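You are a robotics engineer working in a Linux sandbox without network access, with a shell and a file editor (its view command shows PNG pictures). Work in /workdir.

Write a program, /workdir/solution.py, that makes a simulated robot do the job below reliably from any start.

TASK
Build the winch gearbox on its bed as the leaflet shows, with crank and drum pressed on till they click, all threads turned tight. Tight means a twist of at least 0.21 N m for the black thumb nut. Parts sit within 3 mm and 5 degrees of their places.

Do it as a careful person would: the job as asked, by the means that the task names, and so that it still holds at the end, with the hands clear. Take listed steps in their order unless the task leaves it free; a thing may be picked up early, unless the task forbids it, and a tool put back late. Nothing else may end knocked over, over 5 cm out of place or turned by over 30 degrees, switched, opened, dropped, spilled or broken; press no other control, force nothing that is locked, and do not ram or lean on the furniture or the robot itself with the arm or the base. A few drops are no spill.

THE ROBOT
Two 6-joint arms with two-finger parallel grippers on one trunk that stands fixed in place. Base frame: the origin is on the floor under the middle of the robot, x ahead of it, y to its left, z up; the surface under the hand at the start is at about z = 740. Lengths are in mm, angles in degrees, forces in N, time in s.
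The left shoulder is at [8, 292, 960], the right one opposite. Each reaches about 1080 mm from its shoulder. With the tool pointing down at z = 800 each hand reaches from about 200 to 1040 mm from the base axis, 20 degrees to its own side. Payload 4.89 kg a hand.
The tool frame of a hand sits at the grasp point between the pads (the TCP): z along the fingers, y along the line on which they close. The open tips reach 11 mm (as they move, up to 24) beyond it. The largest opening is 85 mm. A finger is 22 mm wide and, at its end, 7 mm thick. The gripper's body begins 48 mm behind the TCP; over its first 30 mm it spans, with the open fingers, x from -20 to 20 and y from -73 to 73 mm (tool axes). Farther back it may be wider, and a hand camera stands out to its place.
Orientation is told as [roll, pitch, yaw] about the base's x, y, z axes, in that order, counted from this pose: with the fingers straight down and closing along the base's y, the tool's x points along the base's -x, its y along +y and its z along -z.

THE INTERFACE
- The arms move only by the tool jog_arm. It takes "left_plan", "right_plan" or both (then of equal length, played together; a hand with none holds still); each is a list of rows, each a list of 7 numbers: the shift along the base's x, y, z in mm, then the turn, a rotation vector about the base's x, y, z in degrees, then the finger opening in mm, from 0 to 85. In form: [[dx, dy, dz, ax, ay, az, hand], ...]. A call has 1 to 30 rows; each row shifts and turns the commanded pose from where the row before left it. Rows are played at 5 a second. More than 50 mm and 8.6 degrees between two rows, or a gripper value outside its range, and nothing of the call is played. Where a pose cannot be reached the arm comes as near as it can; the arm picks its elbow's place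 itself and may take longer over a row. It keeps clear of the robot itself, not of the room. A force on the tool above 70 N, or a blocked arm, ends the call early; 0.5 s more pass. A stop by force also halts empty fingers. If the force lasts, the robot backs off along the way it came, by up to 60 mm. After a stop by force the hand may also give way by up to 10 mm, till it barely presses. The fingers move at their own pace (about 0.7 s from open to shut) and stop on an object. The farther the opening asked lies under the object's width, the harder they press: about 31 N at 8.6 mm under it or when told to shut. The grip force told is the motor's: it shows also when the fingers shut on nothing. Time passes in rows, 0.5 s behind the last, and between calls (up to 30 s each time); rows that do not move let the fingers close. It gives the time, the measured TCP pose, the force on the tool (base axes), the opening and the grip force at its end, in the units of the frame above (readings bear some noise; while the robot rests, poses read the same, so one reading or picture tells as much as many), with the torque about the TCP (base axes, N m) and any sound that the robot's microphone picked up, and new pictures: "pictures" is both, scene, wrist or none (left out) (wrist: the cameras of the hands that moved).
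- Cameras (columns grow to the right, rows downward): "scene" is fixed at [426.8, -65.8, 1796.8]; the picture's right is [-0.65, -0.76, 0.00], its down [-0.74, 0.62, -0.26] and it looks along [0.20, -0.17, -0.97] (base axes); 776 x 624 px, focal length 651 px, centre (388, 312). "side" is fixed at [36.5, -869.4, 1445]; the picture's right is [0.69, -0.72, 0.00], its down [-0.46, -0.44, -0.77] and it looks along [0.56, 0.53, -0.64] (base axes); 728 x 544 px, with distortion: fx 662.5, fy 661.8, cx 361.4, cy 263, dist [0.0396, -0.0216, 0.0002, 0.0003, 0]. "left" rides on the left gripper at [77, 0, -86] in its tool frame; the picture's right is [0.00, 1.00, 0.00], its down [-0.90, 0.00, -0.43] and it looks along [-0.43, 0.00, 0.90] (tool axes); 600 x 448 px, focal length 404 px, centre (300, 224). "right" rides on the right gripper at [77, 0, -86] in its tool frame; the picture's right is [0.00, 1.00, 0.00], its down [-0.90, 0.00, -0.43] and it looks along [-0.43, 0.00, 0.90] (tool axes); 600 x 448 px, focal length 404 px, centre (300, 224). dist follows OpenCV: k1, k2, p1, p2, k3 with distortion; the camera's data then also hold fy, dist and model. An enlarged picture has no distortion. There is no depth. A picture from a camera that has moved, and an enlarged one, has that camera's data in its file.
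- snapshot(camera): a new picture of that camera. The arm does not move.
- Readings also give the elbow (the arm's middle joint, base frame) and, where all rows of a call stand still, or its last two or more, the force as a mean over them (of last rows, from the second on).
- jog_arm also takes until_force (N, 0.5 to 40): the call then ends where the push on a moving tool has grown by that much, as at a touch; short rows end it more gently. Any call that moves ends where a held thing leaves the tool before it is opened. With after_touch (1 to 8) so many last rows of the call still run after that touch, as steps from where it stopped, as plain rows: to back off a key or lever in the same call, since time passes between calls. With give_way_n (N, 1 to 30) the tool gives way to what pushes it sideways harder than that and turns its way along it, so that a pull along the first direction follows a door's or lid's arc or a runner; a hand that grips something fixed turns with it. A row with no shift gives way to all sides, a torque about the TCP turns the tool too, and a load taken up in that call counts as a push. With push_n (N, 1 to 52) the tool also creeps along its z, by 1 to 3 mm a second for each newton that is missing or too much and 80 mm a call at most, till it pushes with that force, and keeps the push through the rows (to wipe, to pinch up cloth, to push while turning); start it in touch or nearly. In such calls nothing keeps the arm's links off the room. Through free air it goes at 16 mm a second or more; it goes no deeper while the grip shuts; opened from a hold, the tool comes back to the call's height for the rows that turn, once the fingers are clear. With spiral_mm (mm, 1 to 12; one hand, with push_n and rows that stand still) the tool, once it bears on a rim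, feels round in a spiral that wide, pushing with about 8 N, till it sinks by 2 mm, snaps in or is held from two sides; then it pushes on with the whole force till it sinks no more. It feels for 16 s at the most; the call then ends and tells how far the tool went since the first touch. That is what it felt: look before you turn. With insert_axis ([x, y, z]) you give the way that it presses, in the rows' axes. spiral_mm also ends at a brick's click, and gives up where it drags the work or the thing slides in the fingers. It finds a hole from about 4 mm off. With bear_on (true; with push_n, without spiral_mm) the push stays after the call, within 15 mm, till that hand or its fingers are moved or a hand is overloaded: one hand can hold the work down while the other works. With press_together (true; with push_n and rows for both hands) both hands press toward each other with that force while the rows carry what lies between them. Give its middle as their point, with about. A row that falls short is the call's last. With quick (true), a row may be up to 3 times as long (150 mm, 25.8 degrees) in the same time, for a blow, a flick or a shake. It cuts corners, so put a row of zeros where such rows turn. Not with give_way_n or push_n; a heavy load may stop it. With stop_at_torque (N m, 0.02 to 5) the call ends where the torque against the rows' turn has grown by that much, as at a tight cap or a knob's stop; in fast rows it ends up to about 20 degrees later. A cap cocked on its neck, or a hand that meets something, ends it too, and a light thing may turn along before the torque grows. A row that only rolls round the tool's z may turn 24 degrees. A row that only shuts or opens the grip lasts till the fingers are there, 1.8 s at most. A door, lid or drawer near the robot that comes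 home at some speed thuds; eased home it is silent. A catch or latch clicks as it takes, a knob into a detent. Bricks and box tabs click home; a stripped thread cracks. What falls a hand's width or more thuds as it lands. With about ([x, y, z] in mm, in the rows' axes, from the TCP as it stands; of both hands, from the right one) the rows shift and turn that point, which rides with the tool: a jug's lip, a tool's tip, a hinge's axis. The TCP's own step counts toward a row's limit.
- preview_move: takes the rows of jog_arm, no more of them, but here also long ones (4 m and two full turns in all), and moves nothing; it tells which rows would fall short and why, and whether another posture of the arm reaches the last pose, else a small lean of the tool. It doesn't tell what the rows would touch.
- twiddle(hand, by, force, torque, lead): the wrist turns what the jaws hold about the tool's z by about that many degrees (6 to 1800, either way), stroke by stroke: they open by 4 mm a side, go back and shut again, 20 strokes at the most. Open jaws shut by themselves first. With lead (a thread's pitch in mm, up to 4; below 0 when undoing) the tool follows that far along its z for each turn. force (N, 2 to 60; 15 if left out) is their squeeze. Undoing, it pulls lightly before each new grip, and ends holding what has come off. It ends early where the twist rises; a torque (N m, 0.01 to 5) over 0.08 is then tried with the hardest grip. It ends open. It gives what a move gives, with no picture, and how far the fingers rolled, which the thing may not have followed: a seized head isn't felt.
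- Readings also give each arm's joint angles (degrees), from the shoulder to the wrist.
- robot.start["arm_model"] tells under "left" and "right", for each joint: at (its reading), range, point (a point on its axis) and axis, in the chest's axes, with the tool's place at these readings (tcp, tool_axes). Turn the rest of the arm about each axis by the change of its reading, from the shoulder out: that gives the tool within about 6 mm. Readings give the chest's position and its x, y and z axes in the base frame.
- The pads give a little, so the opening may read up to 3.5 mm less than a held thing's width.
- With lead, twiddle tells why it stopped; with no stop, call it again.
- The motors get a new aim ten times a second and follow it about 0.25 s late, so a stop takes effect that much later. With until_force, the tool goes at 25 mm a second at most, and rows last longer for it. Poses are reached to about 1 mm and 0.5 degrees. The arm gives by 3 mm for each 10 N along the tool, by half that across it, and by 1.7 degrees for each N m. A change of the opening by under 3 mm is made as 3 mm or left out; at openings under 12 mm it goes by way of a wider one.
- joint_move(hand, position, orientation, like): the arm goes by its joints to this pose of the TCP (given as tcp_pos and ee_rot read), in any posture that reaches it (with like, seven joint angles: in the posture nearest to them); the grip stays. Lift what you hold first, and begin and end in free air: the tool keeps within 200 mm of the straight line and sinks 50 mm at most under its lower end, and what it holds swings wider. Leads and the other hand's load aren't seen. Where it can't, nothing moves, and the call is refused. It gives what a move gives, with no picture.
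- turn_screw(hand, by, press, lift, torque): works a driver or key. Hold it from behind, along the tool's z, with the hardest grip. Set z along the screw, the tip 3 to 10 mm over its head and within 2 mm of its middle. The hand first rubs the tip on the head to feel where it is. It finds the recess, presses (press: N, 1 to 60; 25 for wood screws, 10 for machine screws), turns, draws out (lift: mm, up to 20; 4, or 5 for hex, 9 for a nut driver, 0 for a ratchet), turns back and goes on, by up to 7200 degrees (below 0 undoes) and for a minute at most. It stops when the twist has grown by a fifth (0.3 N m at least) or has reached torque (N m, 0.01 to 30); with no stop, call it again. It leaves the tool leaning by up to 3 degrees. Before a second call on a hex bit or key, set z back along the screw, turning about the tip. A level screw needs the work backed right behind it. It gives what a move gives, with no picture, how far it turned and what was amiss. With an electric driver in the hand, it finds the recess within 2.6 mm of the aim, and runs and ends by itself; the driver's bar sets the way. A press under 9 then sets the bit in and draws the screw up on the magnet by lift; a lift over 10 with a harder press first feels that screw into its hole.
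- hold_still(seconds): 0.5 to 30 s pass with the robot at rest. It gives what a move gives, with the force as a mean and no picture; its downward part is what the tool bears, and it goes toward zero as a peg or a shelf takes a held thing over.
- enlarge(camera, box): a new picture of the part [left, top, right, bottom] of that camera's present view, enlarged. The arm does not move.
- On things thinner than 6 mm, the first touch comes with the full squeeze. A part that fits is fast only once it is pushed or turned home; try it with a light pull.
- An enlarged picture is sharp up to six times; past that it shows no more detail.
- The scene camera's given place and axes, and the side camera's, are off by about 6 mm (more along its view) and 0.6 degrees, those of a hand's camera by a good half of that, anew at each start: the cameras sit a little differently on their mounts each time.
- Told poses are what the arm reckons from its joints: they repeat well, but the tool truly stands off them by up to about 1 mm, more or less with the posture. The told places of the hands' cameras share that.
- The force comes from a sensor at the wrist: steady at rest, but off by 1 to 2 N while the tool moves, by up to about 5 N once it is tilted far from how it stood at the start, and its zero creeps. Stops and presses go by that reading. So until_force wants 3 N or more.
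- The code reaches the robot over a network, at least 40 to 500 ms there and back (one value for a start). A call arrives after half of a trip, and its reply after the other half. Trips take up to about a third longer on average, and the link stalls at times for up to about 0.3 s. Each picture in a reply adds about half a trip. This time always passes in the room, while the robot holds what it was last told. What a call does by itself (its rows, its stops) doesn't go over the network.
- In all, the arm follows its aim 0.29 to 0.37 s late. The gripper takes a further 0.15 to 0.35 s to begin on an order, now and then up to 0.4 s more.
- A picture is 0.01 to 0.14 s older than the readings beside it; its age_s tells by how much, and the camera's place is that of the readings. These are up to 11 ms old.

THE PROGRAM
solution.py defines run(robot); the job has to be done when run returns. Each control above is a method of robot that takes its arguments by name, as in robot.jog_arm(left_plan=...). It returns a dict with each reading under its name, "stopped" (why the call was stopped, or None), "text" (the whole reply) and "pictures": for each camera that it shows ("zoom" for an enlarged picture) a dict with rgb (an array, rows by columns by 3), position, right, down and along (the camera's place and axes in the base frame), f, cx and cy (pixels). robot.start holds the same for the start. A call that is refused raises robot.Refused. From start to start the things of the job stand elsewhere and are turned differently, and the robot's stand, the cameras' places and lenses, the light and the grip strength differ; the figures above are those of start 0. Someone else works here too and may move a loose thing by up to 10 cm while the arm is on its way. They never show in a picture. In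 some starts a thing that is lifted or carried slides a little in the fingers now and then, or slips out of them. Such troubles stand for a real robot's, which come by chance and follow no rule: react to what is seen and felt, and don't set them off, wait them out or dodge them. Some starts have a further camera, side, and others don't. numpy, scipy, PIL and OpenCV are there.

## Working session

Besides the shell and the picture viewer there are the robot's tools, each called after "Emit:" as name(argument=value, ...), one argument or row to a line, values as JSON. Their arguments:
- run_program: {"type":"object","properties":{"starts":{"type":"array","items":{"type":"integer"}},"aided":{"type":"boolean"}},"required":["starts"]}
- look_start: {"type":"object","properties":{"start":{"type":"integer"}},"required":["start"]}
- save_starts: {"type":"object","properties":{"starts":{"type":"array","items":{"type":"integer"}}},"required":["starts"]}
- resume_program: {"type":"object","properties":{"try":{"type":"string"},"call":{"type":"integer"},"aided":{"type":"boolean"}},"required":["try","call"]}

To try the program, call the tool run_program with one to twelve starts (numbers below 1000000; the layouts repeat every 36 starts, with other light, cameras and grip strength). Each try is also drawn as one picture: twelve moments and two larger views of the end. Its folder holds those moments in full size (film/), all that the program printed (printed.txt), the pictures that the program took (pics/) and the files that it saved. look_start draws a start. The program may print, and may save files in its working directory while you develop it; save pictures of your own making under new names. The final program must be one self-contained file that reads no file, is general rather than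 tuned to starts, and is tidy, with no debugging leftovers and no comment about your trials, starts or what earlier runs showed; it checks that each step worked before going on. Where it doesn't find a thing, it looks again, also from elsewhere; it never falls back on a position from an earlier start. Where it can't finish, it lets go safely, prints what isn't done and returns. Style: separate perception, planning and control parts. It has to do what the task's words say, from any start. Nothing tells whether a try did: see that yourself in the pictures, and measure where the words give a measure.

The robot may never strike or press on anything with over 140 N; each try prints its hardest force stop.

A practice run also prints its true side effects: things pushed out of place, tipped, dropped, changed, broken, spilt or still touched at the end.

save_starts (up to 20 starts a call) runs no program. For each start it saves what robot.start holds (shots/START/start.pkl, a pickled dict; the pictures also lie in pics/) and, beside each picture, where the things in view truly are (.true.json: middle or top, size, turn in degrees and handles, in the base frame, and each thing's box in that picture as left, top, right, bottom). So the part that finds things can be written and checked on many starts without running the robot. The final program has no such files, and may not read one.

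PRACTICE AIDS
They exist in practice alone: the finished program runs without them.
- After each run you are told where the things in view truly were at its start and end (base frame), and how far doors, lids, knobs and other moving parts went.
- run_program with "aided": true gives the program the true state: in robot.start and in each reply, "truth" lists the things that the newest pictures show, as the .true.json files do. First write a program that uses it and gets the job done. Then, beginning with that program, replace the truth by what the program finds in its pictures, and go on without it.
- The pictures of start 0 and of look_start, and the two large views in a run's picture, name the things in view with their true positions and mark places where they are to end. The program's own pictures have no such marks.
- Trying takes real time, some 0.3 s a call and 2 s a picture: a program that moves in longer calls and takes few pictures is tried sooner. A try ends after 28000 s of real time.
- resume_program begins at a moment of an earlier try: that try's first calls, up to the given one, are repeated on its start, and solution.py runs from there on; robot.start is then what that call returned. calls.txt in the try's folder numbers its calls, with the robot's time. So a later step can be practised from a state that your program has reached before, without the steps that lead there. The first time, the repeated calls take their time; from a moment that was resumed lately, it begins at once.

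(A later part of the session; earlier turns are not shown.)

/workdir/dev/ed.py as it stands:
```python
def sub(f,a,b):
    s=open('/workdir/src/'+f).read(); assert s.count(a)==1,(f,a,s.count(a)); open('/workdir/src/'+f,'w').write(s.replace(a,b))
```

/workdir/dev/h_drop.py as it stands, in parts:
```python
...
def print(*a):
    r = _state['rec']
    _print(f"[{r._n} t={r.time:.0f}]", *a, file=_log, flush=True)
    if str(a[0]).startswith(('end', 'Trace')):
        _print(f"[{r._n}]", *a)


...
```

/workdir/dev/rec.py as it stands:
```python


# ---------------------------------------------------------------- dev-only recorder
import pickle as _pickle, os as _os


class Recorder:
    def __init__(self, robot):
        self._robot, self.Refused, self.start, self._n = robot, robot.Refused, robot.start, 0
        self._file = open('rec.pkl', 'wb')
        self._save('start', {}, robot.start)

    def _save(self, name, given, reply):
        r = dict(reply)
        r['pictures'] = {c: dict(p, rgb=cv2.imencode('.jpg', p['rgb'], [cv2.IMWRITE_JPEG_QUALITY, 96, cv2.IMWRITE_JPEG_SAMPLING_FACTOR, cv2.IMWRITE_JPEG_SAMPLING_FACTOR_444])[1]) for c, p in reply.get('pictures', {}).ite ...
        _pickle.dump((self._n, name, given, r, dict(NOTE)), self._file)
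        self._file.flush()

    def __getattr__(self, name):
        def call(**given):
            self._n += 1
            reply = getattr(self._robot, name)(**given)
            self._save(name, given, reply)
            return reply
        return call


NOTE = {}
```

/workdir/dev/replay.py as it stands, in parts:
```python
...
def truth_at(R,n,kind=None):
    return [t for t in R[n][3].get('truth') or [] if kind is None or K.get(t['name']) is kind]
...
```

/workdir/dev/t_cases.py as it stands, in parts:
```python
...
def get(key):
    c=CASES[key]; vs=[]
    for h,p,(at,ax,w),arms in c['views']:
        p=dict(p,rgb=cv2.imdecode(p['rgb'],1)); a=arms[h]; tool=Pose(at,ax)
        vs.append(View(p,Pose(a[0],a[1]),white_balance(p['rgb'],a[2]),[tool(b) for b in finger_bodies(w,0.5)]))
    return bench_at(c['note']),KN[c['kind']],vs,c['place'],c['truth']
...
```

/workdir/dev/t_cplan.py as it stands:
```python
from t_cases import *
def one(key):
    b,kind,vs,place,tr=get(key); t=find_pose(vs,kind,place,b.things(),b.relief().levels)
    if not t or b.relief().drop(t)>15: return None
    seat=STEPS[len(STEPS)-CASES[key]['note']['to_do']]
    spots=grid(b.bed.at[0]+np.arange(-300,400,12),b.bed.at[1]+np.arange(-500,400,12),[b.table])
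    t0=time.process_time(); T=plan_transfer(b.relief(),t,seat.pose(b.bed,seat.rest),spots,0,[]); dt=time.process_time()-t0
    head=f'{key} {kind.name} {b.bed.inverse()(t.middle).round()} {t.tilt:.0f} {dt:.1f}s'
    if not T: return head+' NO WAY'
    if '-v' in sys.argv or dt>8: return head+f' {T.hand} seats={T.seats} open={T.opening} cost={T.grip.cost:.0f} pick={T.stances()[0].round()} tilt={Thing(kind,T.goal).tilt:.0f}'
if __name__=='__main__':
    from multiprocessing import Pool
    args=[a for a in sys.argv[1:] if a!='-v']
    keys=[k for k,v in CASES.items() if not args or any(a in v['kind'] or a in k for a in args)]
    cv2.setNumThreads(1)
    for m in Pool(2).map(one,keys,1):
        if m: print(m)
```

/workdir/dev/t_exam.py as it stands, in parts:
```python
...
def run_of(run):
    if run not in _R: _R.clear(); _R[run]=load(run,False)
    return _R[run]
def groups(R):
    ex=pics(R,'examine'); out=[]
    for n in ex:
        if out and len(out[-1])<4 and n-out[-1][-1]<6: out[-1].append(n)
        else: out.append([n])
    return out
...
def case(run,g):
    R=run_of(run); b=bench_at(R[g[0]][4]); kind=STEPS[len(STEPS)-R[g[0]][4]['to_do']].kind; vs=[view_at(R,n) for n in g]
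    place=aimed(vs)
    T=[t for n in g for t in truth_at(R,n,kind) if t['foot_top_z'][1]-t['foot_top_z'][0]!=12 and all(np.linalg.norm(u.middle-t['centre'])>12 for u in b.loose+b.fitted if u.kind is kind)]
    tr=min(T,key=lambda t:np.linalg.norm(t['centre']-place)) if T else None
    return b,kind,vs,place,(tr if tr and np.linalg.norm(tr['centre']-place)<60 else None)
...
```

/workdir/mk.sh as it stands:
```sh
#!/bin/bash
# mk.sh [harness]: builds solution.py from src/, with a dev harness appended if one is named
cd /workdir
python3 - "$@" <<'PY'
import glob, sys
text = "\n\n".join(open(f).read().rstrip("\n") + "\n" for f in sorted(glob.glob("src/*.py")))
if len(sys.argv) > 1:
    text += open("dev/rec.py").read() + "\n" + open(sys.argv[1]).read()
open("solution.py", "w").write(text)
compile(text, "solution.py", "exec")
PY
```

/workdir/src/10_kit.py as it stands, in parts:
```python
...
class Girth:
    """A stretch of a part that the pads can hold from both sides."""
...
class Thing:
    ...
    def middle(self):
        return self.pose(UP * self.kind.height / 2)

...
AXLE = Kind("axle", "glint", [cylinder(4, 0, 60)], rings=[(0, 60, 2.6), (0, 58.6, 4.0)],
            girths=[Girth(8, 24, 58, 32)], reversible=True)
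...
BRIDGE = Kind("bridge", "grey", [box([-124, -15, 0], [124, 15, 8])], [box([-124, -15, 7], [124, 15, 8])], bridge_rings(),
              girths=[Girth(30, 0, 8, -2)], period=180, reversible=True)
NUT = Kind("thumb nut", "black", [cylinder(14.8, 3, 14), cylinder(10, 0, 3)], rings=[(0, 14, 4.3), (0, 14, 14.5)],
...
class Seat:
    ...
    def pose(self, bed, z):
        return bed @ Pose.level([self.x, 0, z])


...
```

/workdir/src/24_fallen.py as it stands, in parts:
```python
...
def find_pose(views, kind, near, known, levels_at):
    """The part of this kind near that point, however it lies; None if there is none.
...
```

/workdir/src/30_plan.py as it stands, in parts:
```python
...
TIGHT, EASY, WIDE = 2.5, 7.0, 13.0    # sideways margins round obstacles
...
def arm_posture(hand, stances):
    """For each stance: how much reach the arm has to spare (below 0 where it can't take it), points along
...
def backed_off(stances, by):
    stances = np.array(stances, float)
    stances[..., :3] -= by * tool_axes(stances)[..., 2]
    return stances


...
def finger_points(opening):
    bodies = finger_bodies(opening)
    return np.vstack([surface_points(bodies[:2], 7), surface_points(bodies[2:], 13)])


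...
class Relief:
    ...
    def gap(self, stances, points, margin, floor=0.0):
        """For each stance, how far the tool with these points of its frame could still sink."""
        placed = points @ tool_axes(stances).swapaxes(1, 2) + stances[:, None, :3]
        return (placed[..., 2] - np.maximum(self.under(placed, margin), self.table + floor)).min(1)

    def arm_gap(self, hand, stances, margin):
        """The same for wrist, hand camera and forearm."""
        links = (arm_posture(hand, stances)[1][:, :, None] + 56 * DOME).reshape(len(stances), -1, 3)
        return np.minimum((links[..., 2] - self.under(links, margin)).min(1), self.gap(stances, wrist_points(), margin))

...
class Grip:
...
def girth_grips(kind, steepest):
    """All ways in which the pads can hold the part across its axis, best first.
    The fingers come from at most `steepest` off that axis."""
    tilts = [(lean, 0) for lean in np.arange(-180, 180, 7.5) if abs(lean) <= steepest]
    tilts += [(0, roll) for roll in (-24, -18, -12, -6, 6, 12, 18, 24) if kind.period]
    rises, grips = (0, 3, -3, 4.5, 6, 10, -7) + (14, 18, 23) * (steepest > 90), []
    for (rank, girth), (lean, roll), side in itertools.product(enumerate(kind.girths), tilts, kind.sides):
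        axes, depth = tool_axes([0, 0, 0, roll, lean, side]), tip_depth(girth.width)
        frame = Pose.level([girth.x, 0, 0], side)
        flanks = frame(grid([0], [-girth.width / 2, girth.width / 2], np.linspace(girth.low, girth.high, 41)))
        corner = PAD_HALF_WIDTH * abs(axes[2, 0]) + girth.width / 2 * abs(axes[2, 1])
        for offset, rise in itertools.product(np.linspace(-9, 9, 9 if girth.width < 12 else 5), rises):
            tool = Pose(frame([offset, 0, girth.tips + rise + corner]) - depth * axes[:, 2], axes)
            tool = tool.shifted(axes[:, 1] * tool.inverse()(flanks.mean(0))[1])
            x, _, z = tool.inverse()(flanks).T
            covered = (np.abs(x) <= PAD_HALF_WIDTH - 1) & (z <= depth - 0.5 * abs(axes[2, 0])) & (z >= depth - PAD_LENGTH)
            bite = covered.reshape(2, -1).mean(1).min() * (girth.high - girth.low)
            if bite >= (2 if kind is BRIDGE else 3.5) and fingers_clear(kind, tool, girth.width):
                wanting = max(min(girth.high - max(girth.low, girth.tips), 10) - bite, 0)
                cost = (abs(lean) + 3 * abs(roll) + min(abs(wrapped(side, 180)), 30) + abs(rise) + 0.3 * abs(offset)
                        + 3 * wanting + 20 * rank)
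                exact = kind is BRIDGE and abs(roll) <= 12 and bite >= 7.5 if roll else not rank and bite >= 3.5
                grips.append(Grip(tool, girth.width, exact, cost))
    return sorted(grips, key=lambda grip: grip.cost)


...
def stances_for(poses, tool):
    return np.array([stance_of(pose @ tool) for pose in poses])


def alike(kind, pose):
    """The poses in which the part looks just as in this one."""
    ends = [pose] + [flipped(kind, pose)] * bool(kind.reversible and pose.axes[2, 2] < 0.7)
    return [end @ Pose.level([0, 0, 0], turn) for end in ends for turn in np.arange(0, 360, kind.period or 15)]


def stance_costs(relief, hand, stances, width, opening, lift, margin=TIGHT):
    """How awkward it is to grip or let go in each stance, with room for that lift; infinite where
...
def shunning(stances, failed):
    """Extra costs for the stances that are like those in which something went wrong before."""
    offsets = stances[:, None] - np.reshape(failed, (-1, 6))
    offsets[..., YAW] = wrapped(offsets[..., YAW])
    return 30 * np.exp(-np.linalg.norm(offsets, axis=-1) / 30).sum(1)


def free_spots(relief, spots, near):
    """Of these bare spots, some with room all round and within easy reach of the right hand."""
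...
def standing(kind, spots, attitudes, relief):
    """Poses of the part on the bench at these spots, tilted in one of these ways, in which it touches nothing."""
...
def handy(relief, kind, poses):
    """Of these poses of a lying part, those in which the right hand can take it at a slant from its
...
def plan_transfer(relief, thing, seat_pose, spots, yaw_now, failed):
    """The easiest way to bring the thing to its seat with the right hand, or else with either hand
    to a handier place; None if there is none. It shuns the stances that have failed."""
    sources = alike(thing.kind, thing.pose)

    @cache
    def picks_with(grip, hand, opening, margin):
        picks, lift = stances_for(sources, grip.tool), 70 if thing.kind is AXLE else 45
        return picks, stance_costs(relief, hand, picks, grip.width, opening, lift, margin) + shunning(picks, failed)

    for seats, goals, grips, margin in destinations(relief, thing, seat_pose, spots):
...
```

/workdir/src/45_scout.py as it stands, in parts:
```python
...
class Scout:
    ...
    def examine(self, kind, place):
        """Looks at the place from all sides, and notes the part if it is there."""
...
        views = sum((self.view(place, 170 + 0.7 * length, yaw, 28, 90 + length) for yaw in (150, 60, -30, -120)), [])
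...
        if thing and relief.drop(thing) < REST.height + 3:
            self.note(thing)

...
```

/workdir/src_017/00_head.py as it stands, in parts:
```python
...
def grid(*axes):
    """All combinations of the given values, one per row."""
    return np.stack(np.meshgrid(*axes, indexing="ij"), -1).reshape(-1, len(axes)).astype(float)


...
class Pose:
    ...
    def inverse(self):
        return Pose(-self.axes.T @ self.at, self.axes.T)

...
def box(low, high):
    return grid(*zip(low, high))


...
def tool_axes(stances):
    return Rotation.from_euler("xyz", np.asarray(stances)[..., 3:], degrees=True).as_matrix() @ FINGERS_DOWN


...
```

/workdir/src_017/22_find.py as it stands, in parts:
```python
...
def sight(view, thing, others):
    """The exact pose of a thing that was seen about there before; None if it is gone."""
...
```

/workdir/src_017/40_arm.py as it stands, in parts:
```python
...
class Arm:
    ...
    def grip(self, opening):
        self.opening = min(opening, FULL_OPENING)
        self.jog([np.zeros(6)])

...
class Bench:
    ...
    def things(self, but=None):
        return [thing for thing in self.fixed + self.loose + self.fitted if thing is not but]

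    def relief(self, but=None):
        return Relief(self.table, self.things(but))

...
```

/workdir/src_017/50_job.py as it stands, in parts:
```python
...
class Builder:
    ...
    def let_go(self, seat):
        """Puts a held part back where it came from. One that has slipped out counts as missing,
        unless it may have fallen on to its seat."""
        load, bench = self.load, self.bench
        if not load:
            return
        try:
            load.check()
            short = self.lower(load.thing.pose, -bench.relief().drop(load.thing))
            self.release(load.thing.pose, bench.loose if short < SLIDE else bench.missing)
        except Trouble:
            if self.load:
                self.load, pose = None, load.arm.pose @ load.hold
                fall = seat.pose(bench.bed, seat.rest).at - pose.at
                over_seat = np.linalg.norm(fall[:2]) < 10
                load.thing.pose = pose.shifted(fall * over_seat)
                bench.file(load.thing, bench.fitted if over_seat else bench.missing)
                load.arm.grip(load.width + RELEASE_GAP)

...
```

```bash
cd /workdir/dev && python3 - <<'E'
from ed import sub
sub('10_kit.py','''girths=[Girth(30, 0, 8, -2)], period=180''','''girths=[Girth(30, 0, 8, -2, x) for x in (0, 50, -50, 85, -85)], period=180''')
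sub('30_plan.py','''                exact = kind is BRIDGE and abs(roll) <= 12 and bite >= 7.5 if roll else not rank and bite >= 3.5
                grips.append(Grip(tool, girth.width, exact, cost))
''','''                squares_it = not roll or (kind is BRIDGE and abs(roll) <= 12 and bite >= 7.5)
                grips.append(Grip(tool, girth.width, not rank and bite >= 3.5 and squares_it, cost))
''')
E
time python3 t_cplan.py -v bridge
```

```text
017_start22:416 bridge [-8. 78.  4.] 0 0.6s right seats=True open=40 cost=7 pick=[ 710. -246.  764.   -0.   -0.  -83.] tilt=0
017_start24:328 bridge [-5. 84.  4.] 0 0.6s right seats=True open=52 cost=20 pick=[ 616. -236.  768.   -0.    0.  -88.] tilt=0
017_start26:249 bridge [14. 70. 10.] 26 12.9s NO WAY
017_start26:261 bridge [14. 70. 10.] 27 13.0s NO WAY
017_start28:424 bridge [  6. 120.  16.] 0 0.1s right seats=True open=52 cost=1 pick=[ 753. -251.  773.    0.    0.   90.] tilt=0
017_start29:448 bridge [ 3. 83. 10.] 26 6.4s right seats=False open=40 cost=73 pick=[ 815. -243.  769.    8.    0. -101.] tilt=26
017_start29:460 bridge [ 2. 83. 11.] 27 6.8s right seats=False open=52 cost=93 pick=[ 817. -242.  767.   -3.   -0.   79.] tilt=27
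017_start7:353 bridge [-15.  57.   4.] 0 9.0s NO WAY
017_start7:365 bridge [-17.  58.  10.] 28 6.8s NO WAY
real	0m39.934s
user	1m17.765s
sys	0m0.445s
```

```bash
cd /workdir/dev && python3 - <<'E'
from t_cases import *
for key in ('017_start26:249','017_start7:365'):
    b,kind,vs,place,tr=get(key); t=find_pose(vs,kind,place,b.things(),b.relief().levels); rel=b.relief()
    print(key, b.bed.inverse()(t.pose(box([-124,-15,0],[124,15,8]))).round().tolist())
    out=[]
    for g in girth_grips(kind,180):
        st=stances_for(alike(kind,t.pose),g.tool); ok=tool_axes(st)[:,2,2]<-0.42
        if not ok.any(): continue
        st=st[ok]
        gaps=np.array([rel.gap(backed_off(st,back),finger_points(ap),0.0) for ap,back in ((40,0),(30,0),(40,25),(40,50),(40,75))]+[rel.arm_gap('right',st,EASY)-5, arm_posture('right',st)[0]])
        for k in range(len(st)): out.append((gaps[:,k].min(),g.cost,st[k].round(),gaps[:,k].round(1),g.tool.at.round()))
    for o in sorted(out,key=lambda o:-o[0])[:6]: print(o)
    spots=grid(b.bed.at[0]+np.arange(-300,400,12),b.bed.at[1]+np.arange(-500,400,12),[b.table])
    near=free_spots(rel,spots,t.middle); print(len(near),len(standing(kind,near,[t.pose.axes],rel)),len(handy(rel,kind,standing(kind,near,[t.pose.axes],rel))))
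E
```

```text
017_start26:249 [[-110.0, 67.0, -0.0], [-111.0, 64.0, 7.0], [-108.0, 94.0, 13.0], [-109.0, 90.0, 20.0], [137.0, 49.0, -1.0], [137.0, 45.0, 7.0], [139.0, 76.0, 13.0], [139.0, 72.0, 20.0]]
(np.float64(-0.895295345045156), np.float64(152.8219512195122), array([ 806., -170.,  767.,   -2.,   -0.,   86.]), array([ -0.9,   2.8,  12.5,  37.4,  62.4,  86.1, 144.6]), array([94., -7., 20.]))
(np.float64(-3.8022416909817593), np.float64(172.8219512195122), array([ 806., -170.,  767.,    2.,    0.,  -94.]), array([ -3.8,   2.8,  12.5,  37.4,  62.4,  88.5, 144.6]), array([-94.,   7.,  20.]))
(np.float64(-7.757504128485152), np.float64(171.4719512195122), array([ 805., -183.,  767.,    2.,    0.,  -94.]), array([ -6.7,  -7.8,  18.3,  43.3,  68.2,  88.5, 149.8]), array([-80.,   7.,  20.]))
(np.float64(-7.76369884799999), np.float64(172.8219512195122), array([ 805., -188.,  767.,    2.,    0.,  -94.]), array([ -6.7,  -7.8,  18.3,  43.3,  68.2,  88.5, 151.5]), array([-76.,   7.,  20.]))
(np.float64(-7.768058095066067), np.float64(111.47195121951219), array([ 803., -209.,  767.,   -2.,   -0.,   86.]), array([ -6.7,  -7.8,  18.3,  43.3,  66.4,  62.5, 159.3]), array([54., -7., 20.]))
(np.float64(-7.7719584740198115), np.float64(112.8219512195122), array([ 804., -205.,  767.,   -2.,   -0.,   86.]), array([ -6.7,  -7.8,  18.3,  43.2,  68.2,  62.5, 157.7]), array([59., -7., 20.]))
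25 88 66
017_start7:365 [[107.0, 69.0, -0.0], [107.0, 73.0, 7.0], [107.0, 42.0, 14.0], [107.0, 46.0, 21.0], [-141.0, 69.0, -0.0], [-141.0, 73.0, 7.0], [-141.0, 43.0, 14.0], [-141.0, 46.0, 21.0]]
(np.float64(-0.12212214212911476), np.float64(71.5780487804878), array([ 896., -275.,  770.,  -16.,   -0.,  -90.]), array([ 0.4, -0.1, 12.7, 36.7, 60.7, 78.3,  0.8]), array([41., -4., 24.]))
(np.float64(-0.12212214212911476), np.float64(91.5780487804878), array([ 896., -275.,  770.,   16.,    0.,   90.]), array([ 0.4, -0.1, 12.7, 36.7, 60.7, 78.3,  0.8]), array([-41.,   4.,  24.]))
(np.float64(-1.4550336026745754), np.float64(68.8780487804878), array([ 896., -284.,  770.,  -16.,   -0.,  -90.]), array([-1.5, -0.1, 12.7, 36.7, 60.7, 78.4,  2.2]), array([50., -4., 24.]))
(np.float64(-1.4550336026745754), np.float64(88.8780487804878), array([ 896., -284.,  770.,   16.,    0.,   90.]), array([-1.5, -0.1, 12.7, 36.7, 60.7, 78.4,  2.2]), array([-50.,   4.,  24.]))
(np.float64(-1.4625755071404), np.float64(70.22804878048781), array([ 896., -279.,  770.,  -16.,   -0.,  -90.]), array([-1.5, -0.1, 12.7, 36.7, 60.7, 78.4,  1.5]), array([46., -4., 24.]))
(np.float64(-1.4625755071404), np.float64(90.22804878048781), array([ 896., -279.,  770.,   16.,    0.,   90.]), array([-1.5, -0.1, 12.7, 36.7, 60.7, 78.4,  1.5]), array([-46.,   4.,  24.]))
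25 146 108
```

```bash
cd /workdir/dev && cat > t_near.py <<'E'
from t_exam import *
def one(run):
    R=run_of(run); out=[]; seen=set()
    for g in groups(R):
        if len(g)<2: continue
        b,kind,vs,place,tr=case(run,g); rel=b.relief()
        for o in b.loose:
            key=(o.kind.name,tuple(o.middle.round()),tuple((place/15).round()))
            if o.kind.colour!=kind.colour and o.kind not in (AXLE,BRIDGE) and np.linalg.norm((o.middle-place)[:2])<60 and key not in seen:
                seen.add(key); others=b.things(but=o)
                ss=[sight(v,o,others) for v in vs]; s=next(filter(None,ss),None)
                m=None if s else find_pose(vs,o.kind,o.middle,others,b.relief(o).levels)
                new=Thing(o.kind,s or (m or o).pose)
                T=[t for n in g for t in truth_at(R,n,o.kind)]
                if not T: continue
                t=min(T,key=lambda t:np.linalg.norm(t['centre']-o.middle)); pts=np.vstack(o.kind.bodies); mid=lambda x:x.pose((pts.min(0)+pts.max(0))/2)
                e0=np.linalg.norm(mid(o)-t['centre']); e1=np.linalg.norm(mid(new)-t['centre'])
                out.append((e0,e1,f"{run}:{g[0]} {o.kind.name} sights {sum(map(bool,ss))} {'refit' if m else ''} err {e0:.1f}->{e1:.1f} tilt {t['tilt']} est {new.tilt:.0f}"))
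    return out
from multiprocessing import Pool
cv2.setNumThreads(1)
res=sum(Pool(2).map(one,[d.split('/')[-1] for d in sorted(glob.glob('/workdir/runs/01[67]*'))],1),[])
for e0,e1,m in res:
    if max(e0,e1)>3 or 'refit' in m or 'sights 0' in m: print(m)
print(len(res))
E
time python3 t_near.py
```

```text
016_start3:171 drum sights 4  err 3.7->2.0 tilt 0 est 0
017_start21:225 double gear sights 0  err 97.8->97.8 tilt 0 est 0
017_start27:117 short spacer sights 4  err 7.8->0.9 tilt 0 est 0
017_start27:131 short spacer sights 4  err 7.8->1.1 tilt 0 est 0
017_start27:140 short spacer sights 4  err 7.8->0.7 tilt 0 est 0
017_start29:96 short spacer sights 4  err 3.5->1.6 tilt 0 est 0
017_start29:117 short spacer sights 4  err 3.5->1.0 tilt 0 est 0
017_start30:79 crank sights 3  err 4.1->1.0 tilt 0 est 0
017_start30:102 crank sights 3  err 4.1->1.1 tilt 0 est 0
017_start30:176 crank sights 3  err 4.1->1.1 tilt 0 est 0
017_start30:236 crank sights 4  err 4.1->0.8 tilt 0 est 0
017_start30:307 crank sights 4  err 4.1->1.2 tilt 0 est 0
017_start30:355 crank sights 4  err 4.1->1.0 tilt 0 est 0
017_start30:453 crank sights 4  err 4.1->1.1 tilt 0 est 0
017_start30:467 crank sights 4  err 4.1->1.1 tilt 0 est 0
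017_start30:476 crank sights 4  err 4.1->1.0 tilt 0 est 0
017_start30:522 crank sights 4  err 4.1->1.0 tilt 0 est 0
017_start30:659 crank sights 3  err 4.1->1.2 tilt 0 est 0
017_start30:693 crank pinion sights 4  err 3.7->1.5 tilt 0 est 0
017_start30:702 crank sights 4  err 4.1->1.0 tilt 0 est 0
017_start30:711 crank sights 4  err 4.1->0.8 tilt 0 est 0
017_start30:835 crank sights 4  err 4.1->1.0 tilt 0 est 0
017_start30:928 crank sights 4  err 4.1->1.2 tilt 0 est 0
017_start30:961 crank sights 4  err 4.1->1.0 tilt 0 est 0
017_start30:1533 crank sights 4  err 4.1->0.9 tilt 0 est 0
017_start30:1706 crank sights 4  err 4.1->1.0 tilt 0 est 0
017_start30:1745 crank sights 4  err 4.1->0.9 tilt 0 est 0
017_start31:209 crank sights 0 refit err 35.9->2.3 tilt 90 est 90
017_start31:232 crank sights 0 refit err 35.9->1.9 tilt 90 est 90
017_start31:241 crank sights 0 refit err 35.9->2.7 tilt 90 est 90
017_start31:259 crank sights 0 refit err 35.9->2.1 tilt 90 est 90
017_start31:282 crank sights 0 refit err 35.9->2.4 tilt 90 est 90
017_start31:305 crank sights 0 refit err 35.9->2.1 tilt 90 est 90
017_start31:516 crank sights 0 refit err 35.9->2.3 tilt 90 est 90
017_start31:550 crank sights 0 refit err 35.9->2.7 tilt 90 est 90
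77
real	0m48.706s
user	1m26.119s
sys	0m2.898s
```

```bash
cd /workdir/dev && python3 - <<'E'
from ed import sub
s=open('/workdir/src/24_fallen.py').read()
s+='''

def find_again(views, thing, others, levels_at):
    """The pose of a thing that may have been pushed or toppled."""
    for view in views:
        pose = sight(view, thing, others)
        if pose:
            return pose
    return (find_pose(views, thing.kind, thing.middle, others, levels_at) or thing).pose
'''
open('/workdir/src/24_fallen.py','w').write(s)
sub('45_scout.py','''        """Looks at the place from all sides, and notes the part if it is there."""
        length, relief = np.ptp(np.vstack(kind.bodies), axis=0).max(), self.bench.relief()
        views = sum((self.view(place, 170 + 0.7 * length, yaw, 28, 90 + length) for yaw in (150, 60, -30, -120)), [])
        thing = find_pose(views, kind, place, self.bench.things(), relief.levels)
''','''        """Looks at the place from all sides, and notes the part if it is there. In falling it may
        have struck the small parts round it."""
        bench, length = self.bench, np.ptp(np.vstack(kind.bodies), axis=0).max()
        views = sum((self.view(place, 170 + 0.7 * length, yaw, 28, 90 + length) for yaw in (150, 60, -30, -120)), [])
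        for other in bench.loose:
            near = np.linalg.norm((other.middle - place)[:2]) < 60
            if near and other.kind.colour != kind.colour and other.kind not in (AXLE, BRIDGE):
                other.pose = find_again(views, other, bench.things(but=other), bench.relief(but=other).levels)
        relief = bench.relief()
        thing = find_pose(views, kind, place, bench.things(), relief.levels)
''')
sub('50_job.py','over_seat = np.linalg.norm(fall[:2]) < 10','over_seat = np.linalg.norm(fall[:2]) < 45')
sub('30_plan.py','''        return picks, stance_costs(relief, hand, picks, grip.width, opening, lift, margin) + shunning(picks, failed)
''','''        shunned = shunning(picks, failed)
        shunned[shunned > 50] = np.inf
        return picks, stance_costs(relief, hand, picks, grip.width, opening, lift, margin) + shunned
''')
sub('30_plan.py','''It shuns the stances that have failed."""''','''It shuns the stances that have failed, and never picks
    from one that has failed twice."""''')
E
cat t_plan.py | head -60; time python3 t_cplan.py
```

```text
from layouts import *
import traceback
beds=pickle.load(open('/workdir/dev/beds.pkl','rb'))
def bench_of(s):
    at,yaw,L=beds[s]
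    bed=Pose.level([round((at[0]-32)/50)*50+32, round(at[1]/50)*50, 740],-90)
    if s==17: bed=Pose.level([532,-250,740],-90)
    b=Bench(bed=bed)
    l=L[0] if L and s!=24 else (bed.at+[225,0,0],0)
    b.fixed=[Thing(k,bed) for k in BED]+[Thing(LEAFLET,Pose.level(l[0]-at+bed.at if L and s!=24 else l[0],l[1])),Thing(LEAFLET,Pose.level(bed.at+[221,670,0]))]
    ax=[]
    for t in truth_of(s):
        if t['name'] in K:
            k=K[t['name']]; p=Pose.level([*t['centre'][:2],t['foot_top_z'][0]],t['yaw'])
            if k is CRANK: p=p@Pose.level([-10,0,0])
            b.loose.append(Thing(k,p))
            if k is AXLE: ax.append(p)
            if k is BRIDGE: b.fixed.append(Thing(REST,p.shifted(-12*UP)))
    m=np.mean([p.at for p in ax],0); b.fixed.append(Thing(RACK,Pose.level([*m[:2],740],bearing(ax[0].at-ax[1].at))))
    b.spots=grid(bed.at[0]+np.arange(-290,180,12),bed.at[1]+np.arange(-550,330,12),[740])
    return b
WAYS=[]
if __name__=='__main__':
  for s in map(int,sys.argv[1:]):
    b=bench_of(s); now={h:PARKED[h].copy() for h in PARKED}; out=[]; t0=time.time(); tmax=0
    for seat in STEPS:
        for n in range(3):
            try:
                thing=min([t for t in b.loose if t.kind is seat.kind],key=lambda t:np.linalg.norm(t.middle-SHOULDERS['right']))
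                t1=time.time()
                tr=plan_transfer(b.relief(thing),thing,seat.pose(b.bed,seat.rest),b.spots,now['right'][YAW],[])
                tmax=max(tmax,time.time()-t1)
                if not tr: raise Trouble("no way to take")
                g=stance_of(tr.source@tr.grip.tool); h=tr.hand
                way=b.relief().route(h,now[h],backed_off(g,BACK_OFF),finger_points(round(tr.opening)))
                b.file(thing)
                hold=tr.grip.tool.inverse(); home=stance_of(tr.goal@tr.grip.tool)
                over=seat.entry-seat.rest+14 if tr.seats else 26
                way2=b.relief().route(h,g,raised(home,over),np.vstack([finger_points(tr.grip.width),hold(part_points(seat.kind))]),b.bed.at+CARRY_AREA); tmax=max(tmax,time.time()-t1); WAYS.append((s,seat,[g]+way2,tr)); rows=np.array(rows_along([unwound(h,g)]+way2,.55)); r1=np.array(rows_along([now[h]]+way,1)); assert np.linalg.norm(r1[:,:3],axis=1).max()<50 and np.linalg.norm(r1[:,3:],axis=1).max()<8.6
                now[h]=backed_off(home,BACK_OFF); thing.pose=tr.goal; b.file(thing,b.fitted if tr.seats else b.loose)
                note=('L' if h=='left' else '')+('' if tr.seats else 'relay')+(f' lean{g[LEAN]:.0f}' if abs(g[LEAN])>1 else '')+(f' roll{g[ROLL]:.0f}' if abs(g[ROLL])>1 else '')+(' tight' if tr.opening<tr.grip.width+20 else '')+(f' rows{len(rows)}' if len(rows)>58 else '')
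                hi=max(w[2] for w in way2)-740
                if hi>170: note+=f' hi{hi:.0f}'
                if note: out.append(f'{seat.title}:{note}')
                if tr.seats: break
            except Trouble as e:
                out.append(f'!!{seat.title}: {e}'); break
    print(s,b.bed.at[:2],f'{time.time()-t0:.0f}s max {tmax:.1f}',out,flush=True)

    if len(sys.argv)<6:
        rel=bench_of(s).relief(); im=cv2.cvtColor(np.uint8(np.clip((rel.heights-740)*2+40*(rel.heights>741),0,255)),cv2.COLOR_GRAY2RGB); im=cv2.resize(im,None,fx=2,fy=2,interpolation=0)
        for s2,seat,way,tr in WAYS:
            if s2==s:
                for a,c in zip(way,way[1:]):
                    z=(tool_pose(c)@tr.grip.tool.inverse()).at[2]-740
                    cv2.line(im,(int(a[1]+1200),int(a[0])),(int(c[1]+1200),int(c[0])),(int(min(z*3,255)),int(max(255-z*3,0)),0),2)
        x,y=b.bed.at[:2].astype(int); cv2.imwrite(f'/tmp/way{s}.png',im[x-330:x+330,y+1200-500:y+1200+450,::-1])
016_start1:297 axle [-33.  -9.  16.] 90 10.6s right seats=False open=30 cost=105 pick=[ 600. -232.  778.    0.    0. -150.] tilt=90
016_start1:352 axle [-33.  -8.  16.] 90 11.2s right seats=False open=30 cost=116 pick=[ 597. -234.  778.   -0.    0. -150.] tilt=90
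016_start13:166 double gear [-99.  62.  10.] 180 13.5s right seats=False open=76 cost=157 pick=[ 601. -149.  768.   -0.   52.    7.] tilt=90
016_start13:180 double gear [-99.  62.  10.] 180 13.6s right seats=False open=76 cost=149 pick=[ 605. -146.  761.   -0.   52.   15.] tilt=90
016_start15:345 crank [ -35. -145.   12.] 90 26.0s right seats=False open=32 cost=126 pick=[ 476. -253.  769.   -0.  -15.   36.] tilt=15
016_start15:357 crank [ -35. -145.   12.] 90 26.1s right seats=False open=32 cost=126 pick=[ 476. -253.  769.   -0.  -15.   36.] tilt=15
016_start2:1140 axle [-81.  50.   4.] 90 11.9s right seats=False open=82.0 cost=28 pick=[ 841. -220.  760.   -0.   -0.   -4.] tilt=90
016_start2:1196 axle [-81.  51.   4.] 90 12.2s right seats=False open=82.0 cost=28 pick=[ 842. -220.  760.   -0.   -0.   -4.] tilt=90
017_start21:346 double gear [ -93. -105.   10.] 180 15.5s right seats=False open=76 cost=144 pick=[ 718. -142.  761.   -0.   60.  121.] tilt=70
017_start21:364 double gear [-112. -123.    4.] 170 11.9s right seats=False open=76 cost=157 pick=[ 702. -145.  761.    5.   62. -121.] tilt=90
017_start21:384 double gear [-134.  -92.    9.] 180 14.8s right seats=False open=76 cost=144 pick=[ 733. -100.  761.   -0.   60.  110.] tilt=70
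017_start21:399 double gear [-135.  -92.    9.] 180 15.2s right seats=False open=76 cost=144 pick=[734. -99. 761.  -0.  60. 108.] tilt=70
017_start21:419 double gear [-169.  -98.    4.] 178 11.1s right seats=False open=76 cost=156 pick=[732. -92. 762.  -0.  51. -96.] tilt=90
017_start21:443 double gear [-159.  -77.   10.] 180 14.4s right seats=False open=76 cost=144 pick=[748. -75. 761.   0.  60. 110.] tilt=70
017_start21:466 double gear [-192.  -35.    9.] 180 14.6s right seats=False open=76 cost=144 pick=[784. -46. 761.   0.  60. 136.] tilt=70
017_start24:413 drum [78. 73. 14.] 180 17.9s right seats=False open=64 cost=143 pick=[ 615. -345.  771.   -0.   60.  -58.] tilt=90
017_start26:249 bridge [14. 70. 10.] 26 13.1s NO WAY
017_start26:261 bridge [14. 70. 10.] 27 13.1s NO WAY
017_start28:276 double gear [   8. -161.    9.] 180 15.0s right seats=False open=76 cost=144 pick=[ 481. -273.  762.   -0.   60.  -58.] tilt=70
017_start31:209 axle [  80. -124.    4.] 90 10.5s right seats=False open=30 cost=116 pick=[ 676. -356.  766.   -0.    0.  -55.] tilt=90
017_start31:241 axle [  81. -122.    4.] 90 9.8s right seats=False open=30 cost=105 pick=[ 675. -355.  766.   -0.    0.  -57.] tilt=90
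017_start31:259 axle [  80. -122.    4.] 90 11.4s right seats=False open=30 cost=116 pick=[ 677. -357.  766.    0.   -0.  -58.] tilt=90
017_start7:353 bridge [-15.  57.   4.] 0 9.0s NO WAY
017_start7:365 bridge [-17.  58.  10.] 28 6.7s NO WAY
017_start9:70 axle [-154.   23.    4.] 90 21.4s right seats=False open=82.0 cost=22 pick=[ 853. -100.  762.    0.   15.   83.] tilt=90
017_start9:272 long spacer [124.  62.   8.] 90 10.5s NO WAY
017_start9:284 long spacer [124.  62.   8.] 90 10.8s NO WAY
real	7m4.111s
user	13m42.614s
sys	0m5.398s
```

```bash
cd /workdir/dev && (python3 t_plan.py $(seq 0 17) > /tmp/p1.txt 2>&1 & python3 t_plan.py $(seq 18 35) > /tmp/p2.txt 2>&1; wait); cat /tmp/p1.txt /tmp/p2.txt | cut -c1-260
```

```text
0 [ 632. -350.] 16s max 7.4 []
1 [ 632. -250.] 9s max 2.1 []
2 [ 782. -300.] 8s max 1.9 ['crank pinion: lean-7', 'drum gear: lean-22']
3 [ 532. -250.] 8s max 1.4 ['crank: lean-7 tight']
4 [ 782. -350.] 8s max 1.5 []
5 [ 882. -250.] 9s max 1.6 ['axle 4: lean7', 'crank pinion: lean7', 'second double gear: lean22', 'bridge: roll12', 'thumb nut 2: lean-7']
6 [ 532. -250.] 8s max 1.5 ['drum: lean22']
7 [ 832. -250.] 7s max 1.6 ['axle 4: lean-7', 'drum gear: lean22', 'bridge: lean15', 'crank: lean22']
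8 [ 832. -250.] 10s max 1.6 ['first double gear: lean22', 'second double gear:Lrelay lean-30', 'bridge: roll6', 'crank: rows62']
9 [ 832. -250.] 8s max 1.5 ['axle 4: lean-7', 'long spacer: lean-7', 'second double gear: lean7']
10 [ 882. -250.] 9s max 1.4 ['axle 4: lean-7', 'short spacer: lean-7', 'second double gear:Lrelay lean-30', 'drum gear: lean22', 'bridge: roll12', 'crank: rows62']
11 [ 832. -350.] 8s max 1.5 ['crank pinion: lean15']
12 [ 882. -250.] 9s max 1.4 ['axle 4: lean-7', 'long spacer: lean-22', 'first double gear: lean-7', 'second double gear:relay lean38', 'bridge: roll12']
13 [ 532. -250.] 8s max 1.4 []
14 [ 832. -250.] 13s max 3.2 ['short spacer: lean-15', 'long spacer:relay lean-30', 'second double gear: lean-22', 'drum gear:Lrelay lean-22']
15 [ 632. -250.] 7s max 1.4 []
16 [ 732. -250.] 8s max 1.5 ['crank: lean7']
17 [ 532. -250.] 8s max 1.4 []
18 [ 832. -250.] 22s max 7.9 ['long spacer:relay lean-30', 'crank pinion: lean-7', 'second double gear: lean-15', 'drum gear:Lrelay lean45', 'crank: rows72']
19 [ 732. -300.] 8s max 1.4 []
20 [ 832. -250.] 10s max 3.1 ['short spacer: lean-22', 'second double gear: lean-7', 'drum gear: lean-15', 'bridge: lean-7', 'drum:relay lean-38']
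21 [ 832. -250.] 12s max 3.4 ['axle 3: lean-7', 'axle 4: lean-7', 'drum gear:relay lean38', 'bridge: lean7']
22 [ 632. -250.] 8s max 1.3 ['crank pinion: lean22', 'second double gear: lean7', 'crank: rows77']
23 [ 732. -250.] 8s max 1.8 ['crank pinion: lean-7']
24 [ 532. -250.] 8s max 1.4 []
25 [ 782. -350.] 11s max 3.6 ['crank pinion:relay lean-30']
26 [ 732. -250.] 19s max 12.0 ['drum gear: lean22', 'crank:relay roll-12', 'crank: rows72']
27 [ 732. -250.] 7s max 1.4 ['second double gear: lean-7', 'drum gear: lean-7']
28 [ 632. -250.] 8s max 1.6 ['crank: rows70']
29 [ 732. -250.] 8s max 1.4 ['crank: rows75']
30 [ 832. -250.] 8s max 1.4 ['second double gear: lean-15', 'drum gear: lean-7', 'crank: lean-15']
31 [ 782. -250.] 7s max 1.4 ['drum gear: lean22', 'thumb nut 2: lean15', 'crank: rows59']
32 [ 782. -250.] 10s max 1.9 ['short spacer: lean-7', 'crank pinion: lean-15', 'second double gear:Lrelay lean-7']
33 [ 732. -300.] 7s max 1.4 ['second double gear: lean-22']
34 [ 782. -250.] 9s max 1.5 ['second double gear:relay lean-38', 'drum gear: lean-7']
35 [ 732. -300.] 7s max 1.4 ['drum gear: lean-15']
```

```bash
cd /workdir && ./mk.sh dev/h_main.py
```

```text
(no output)
```

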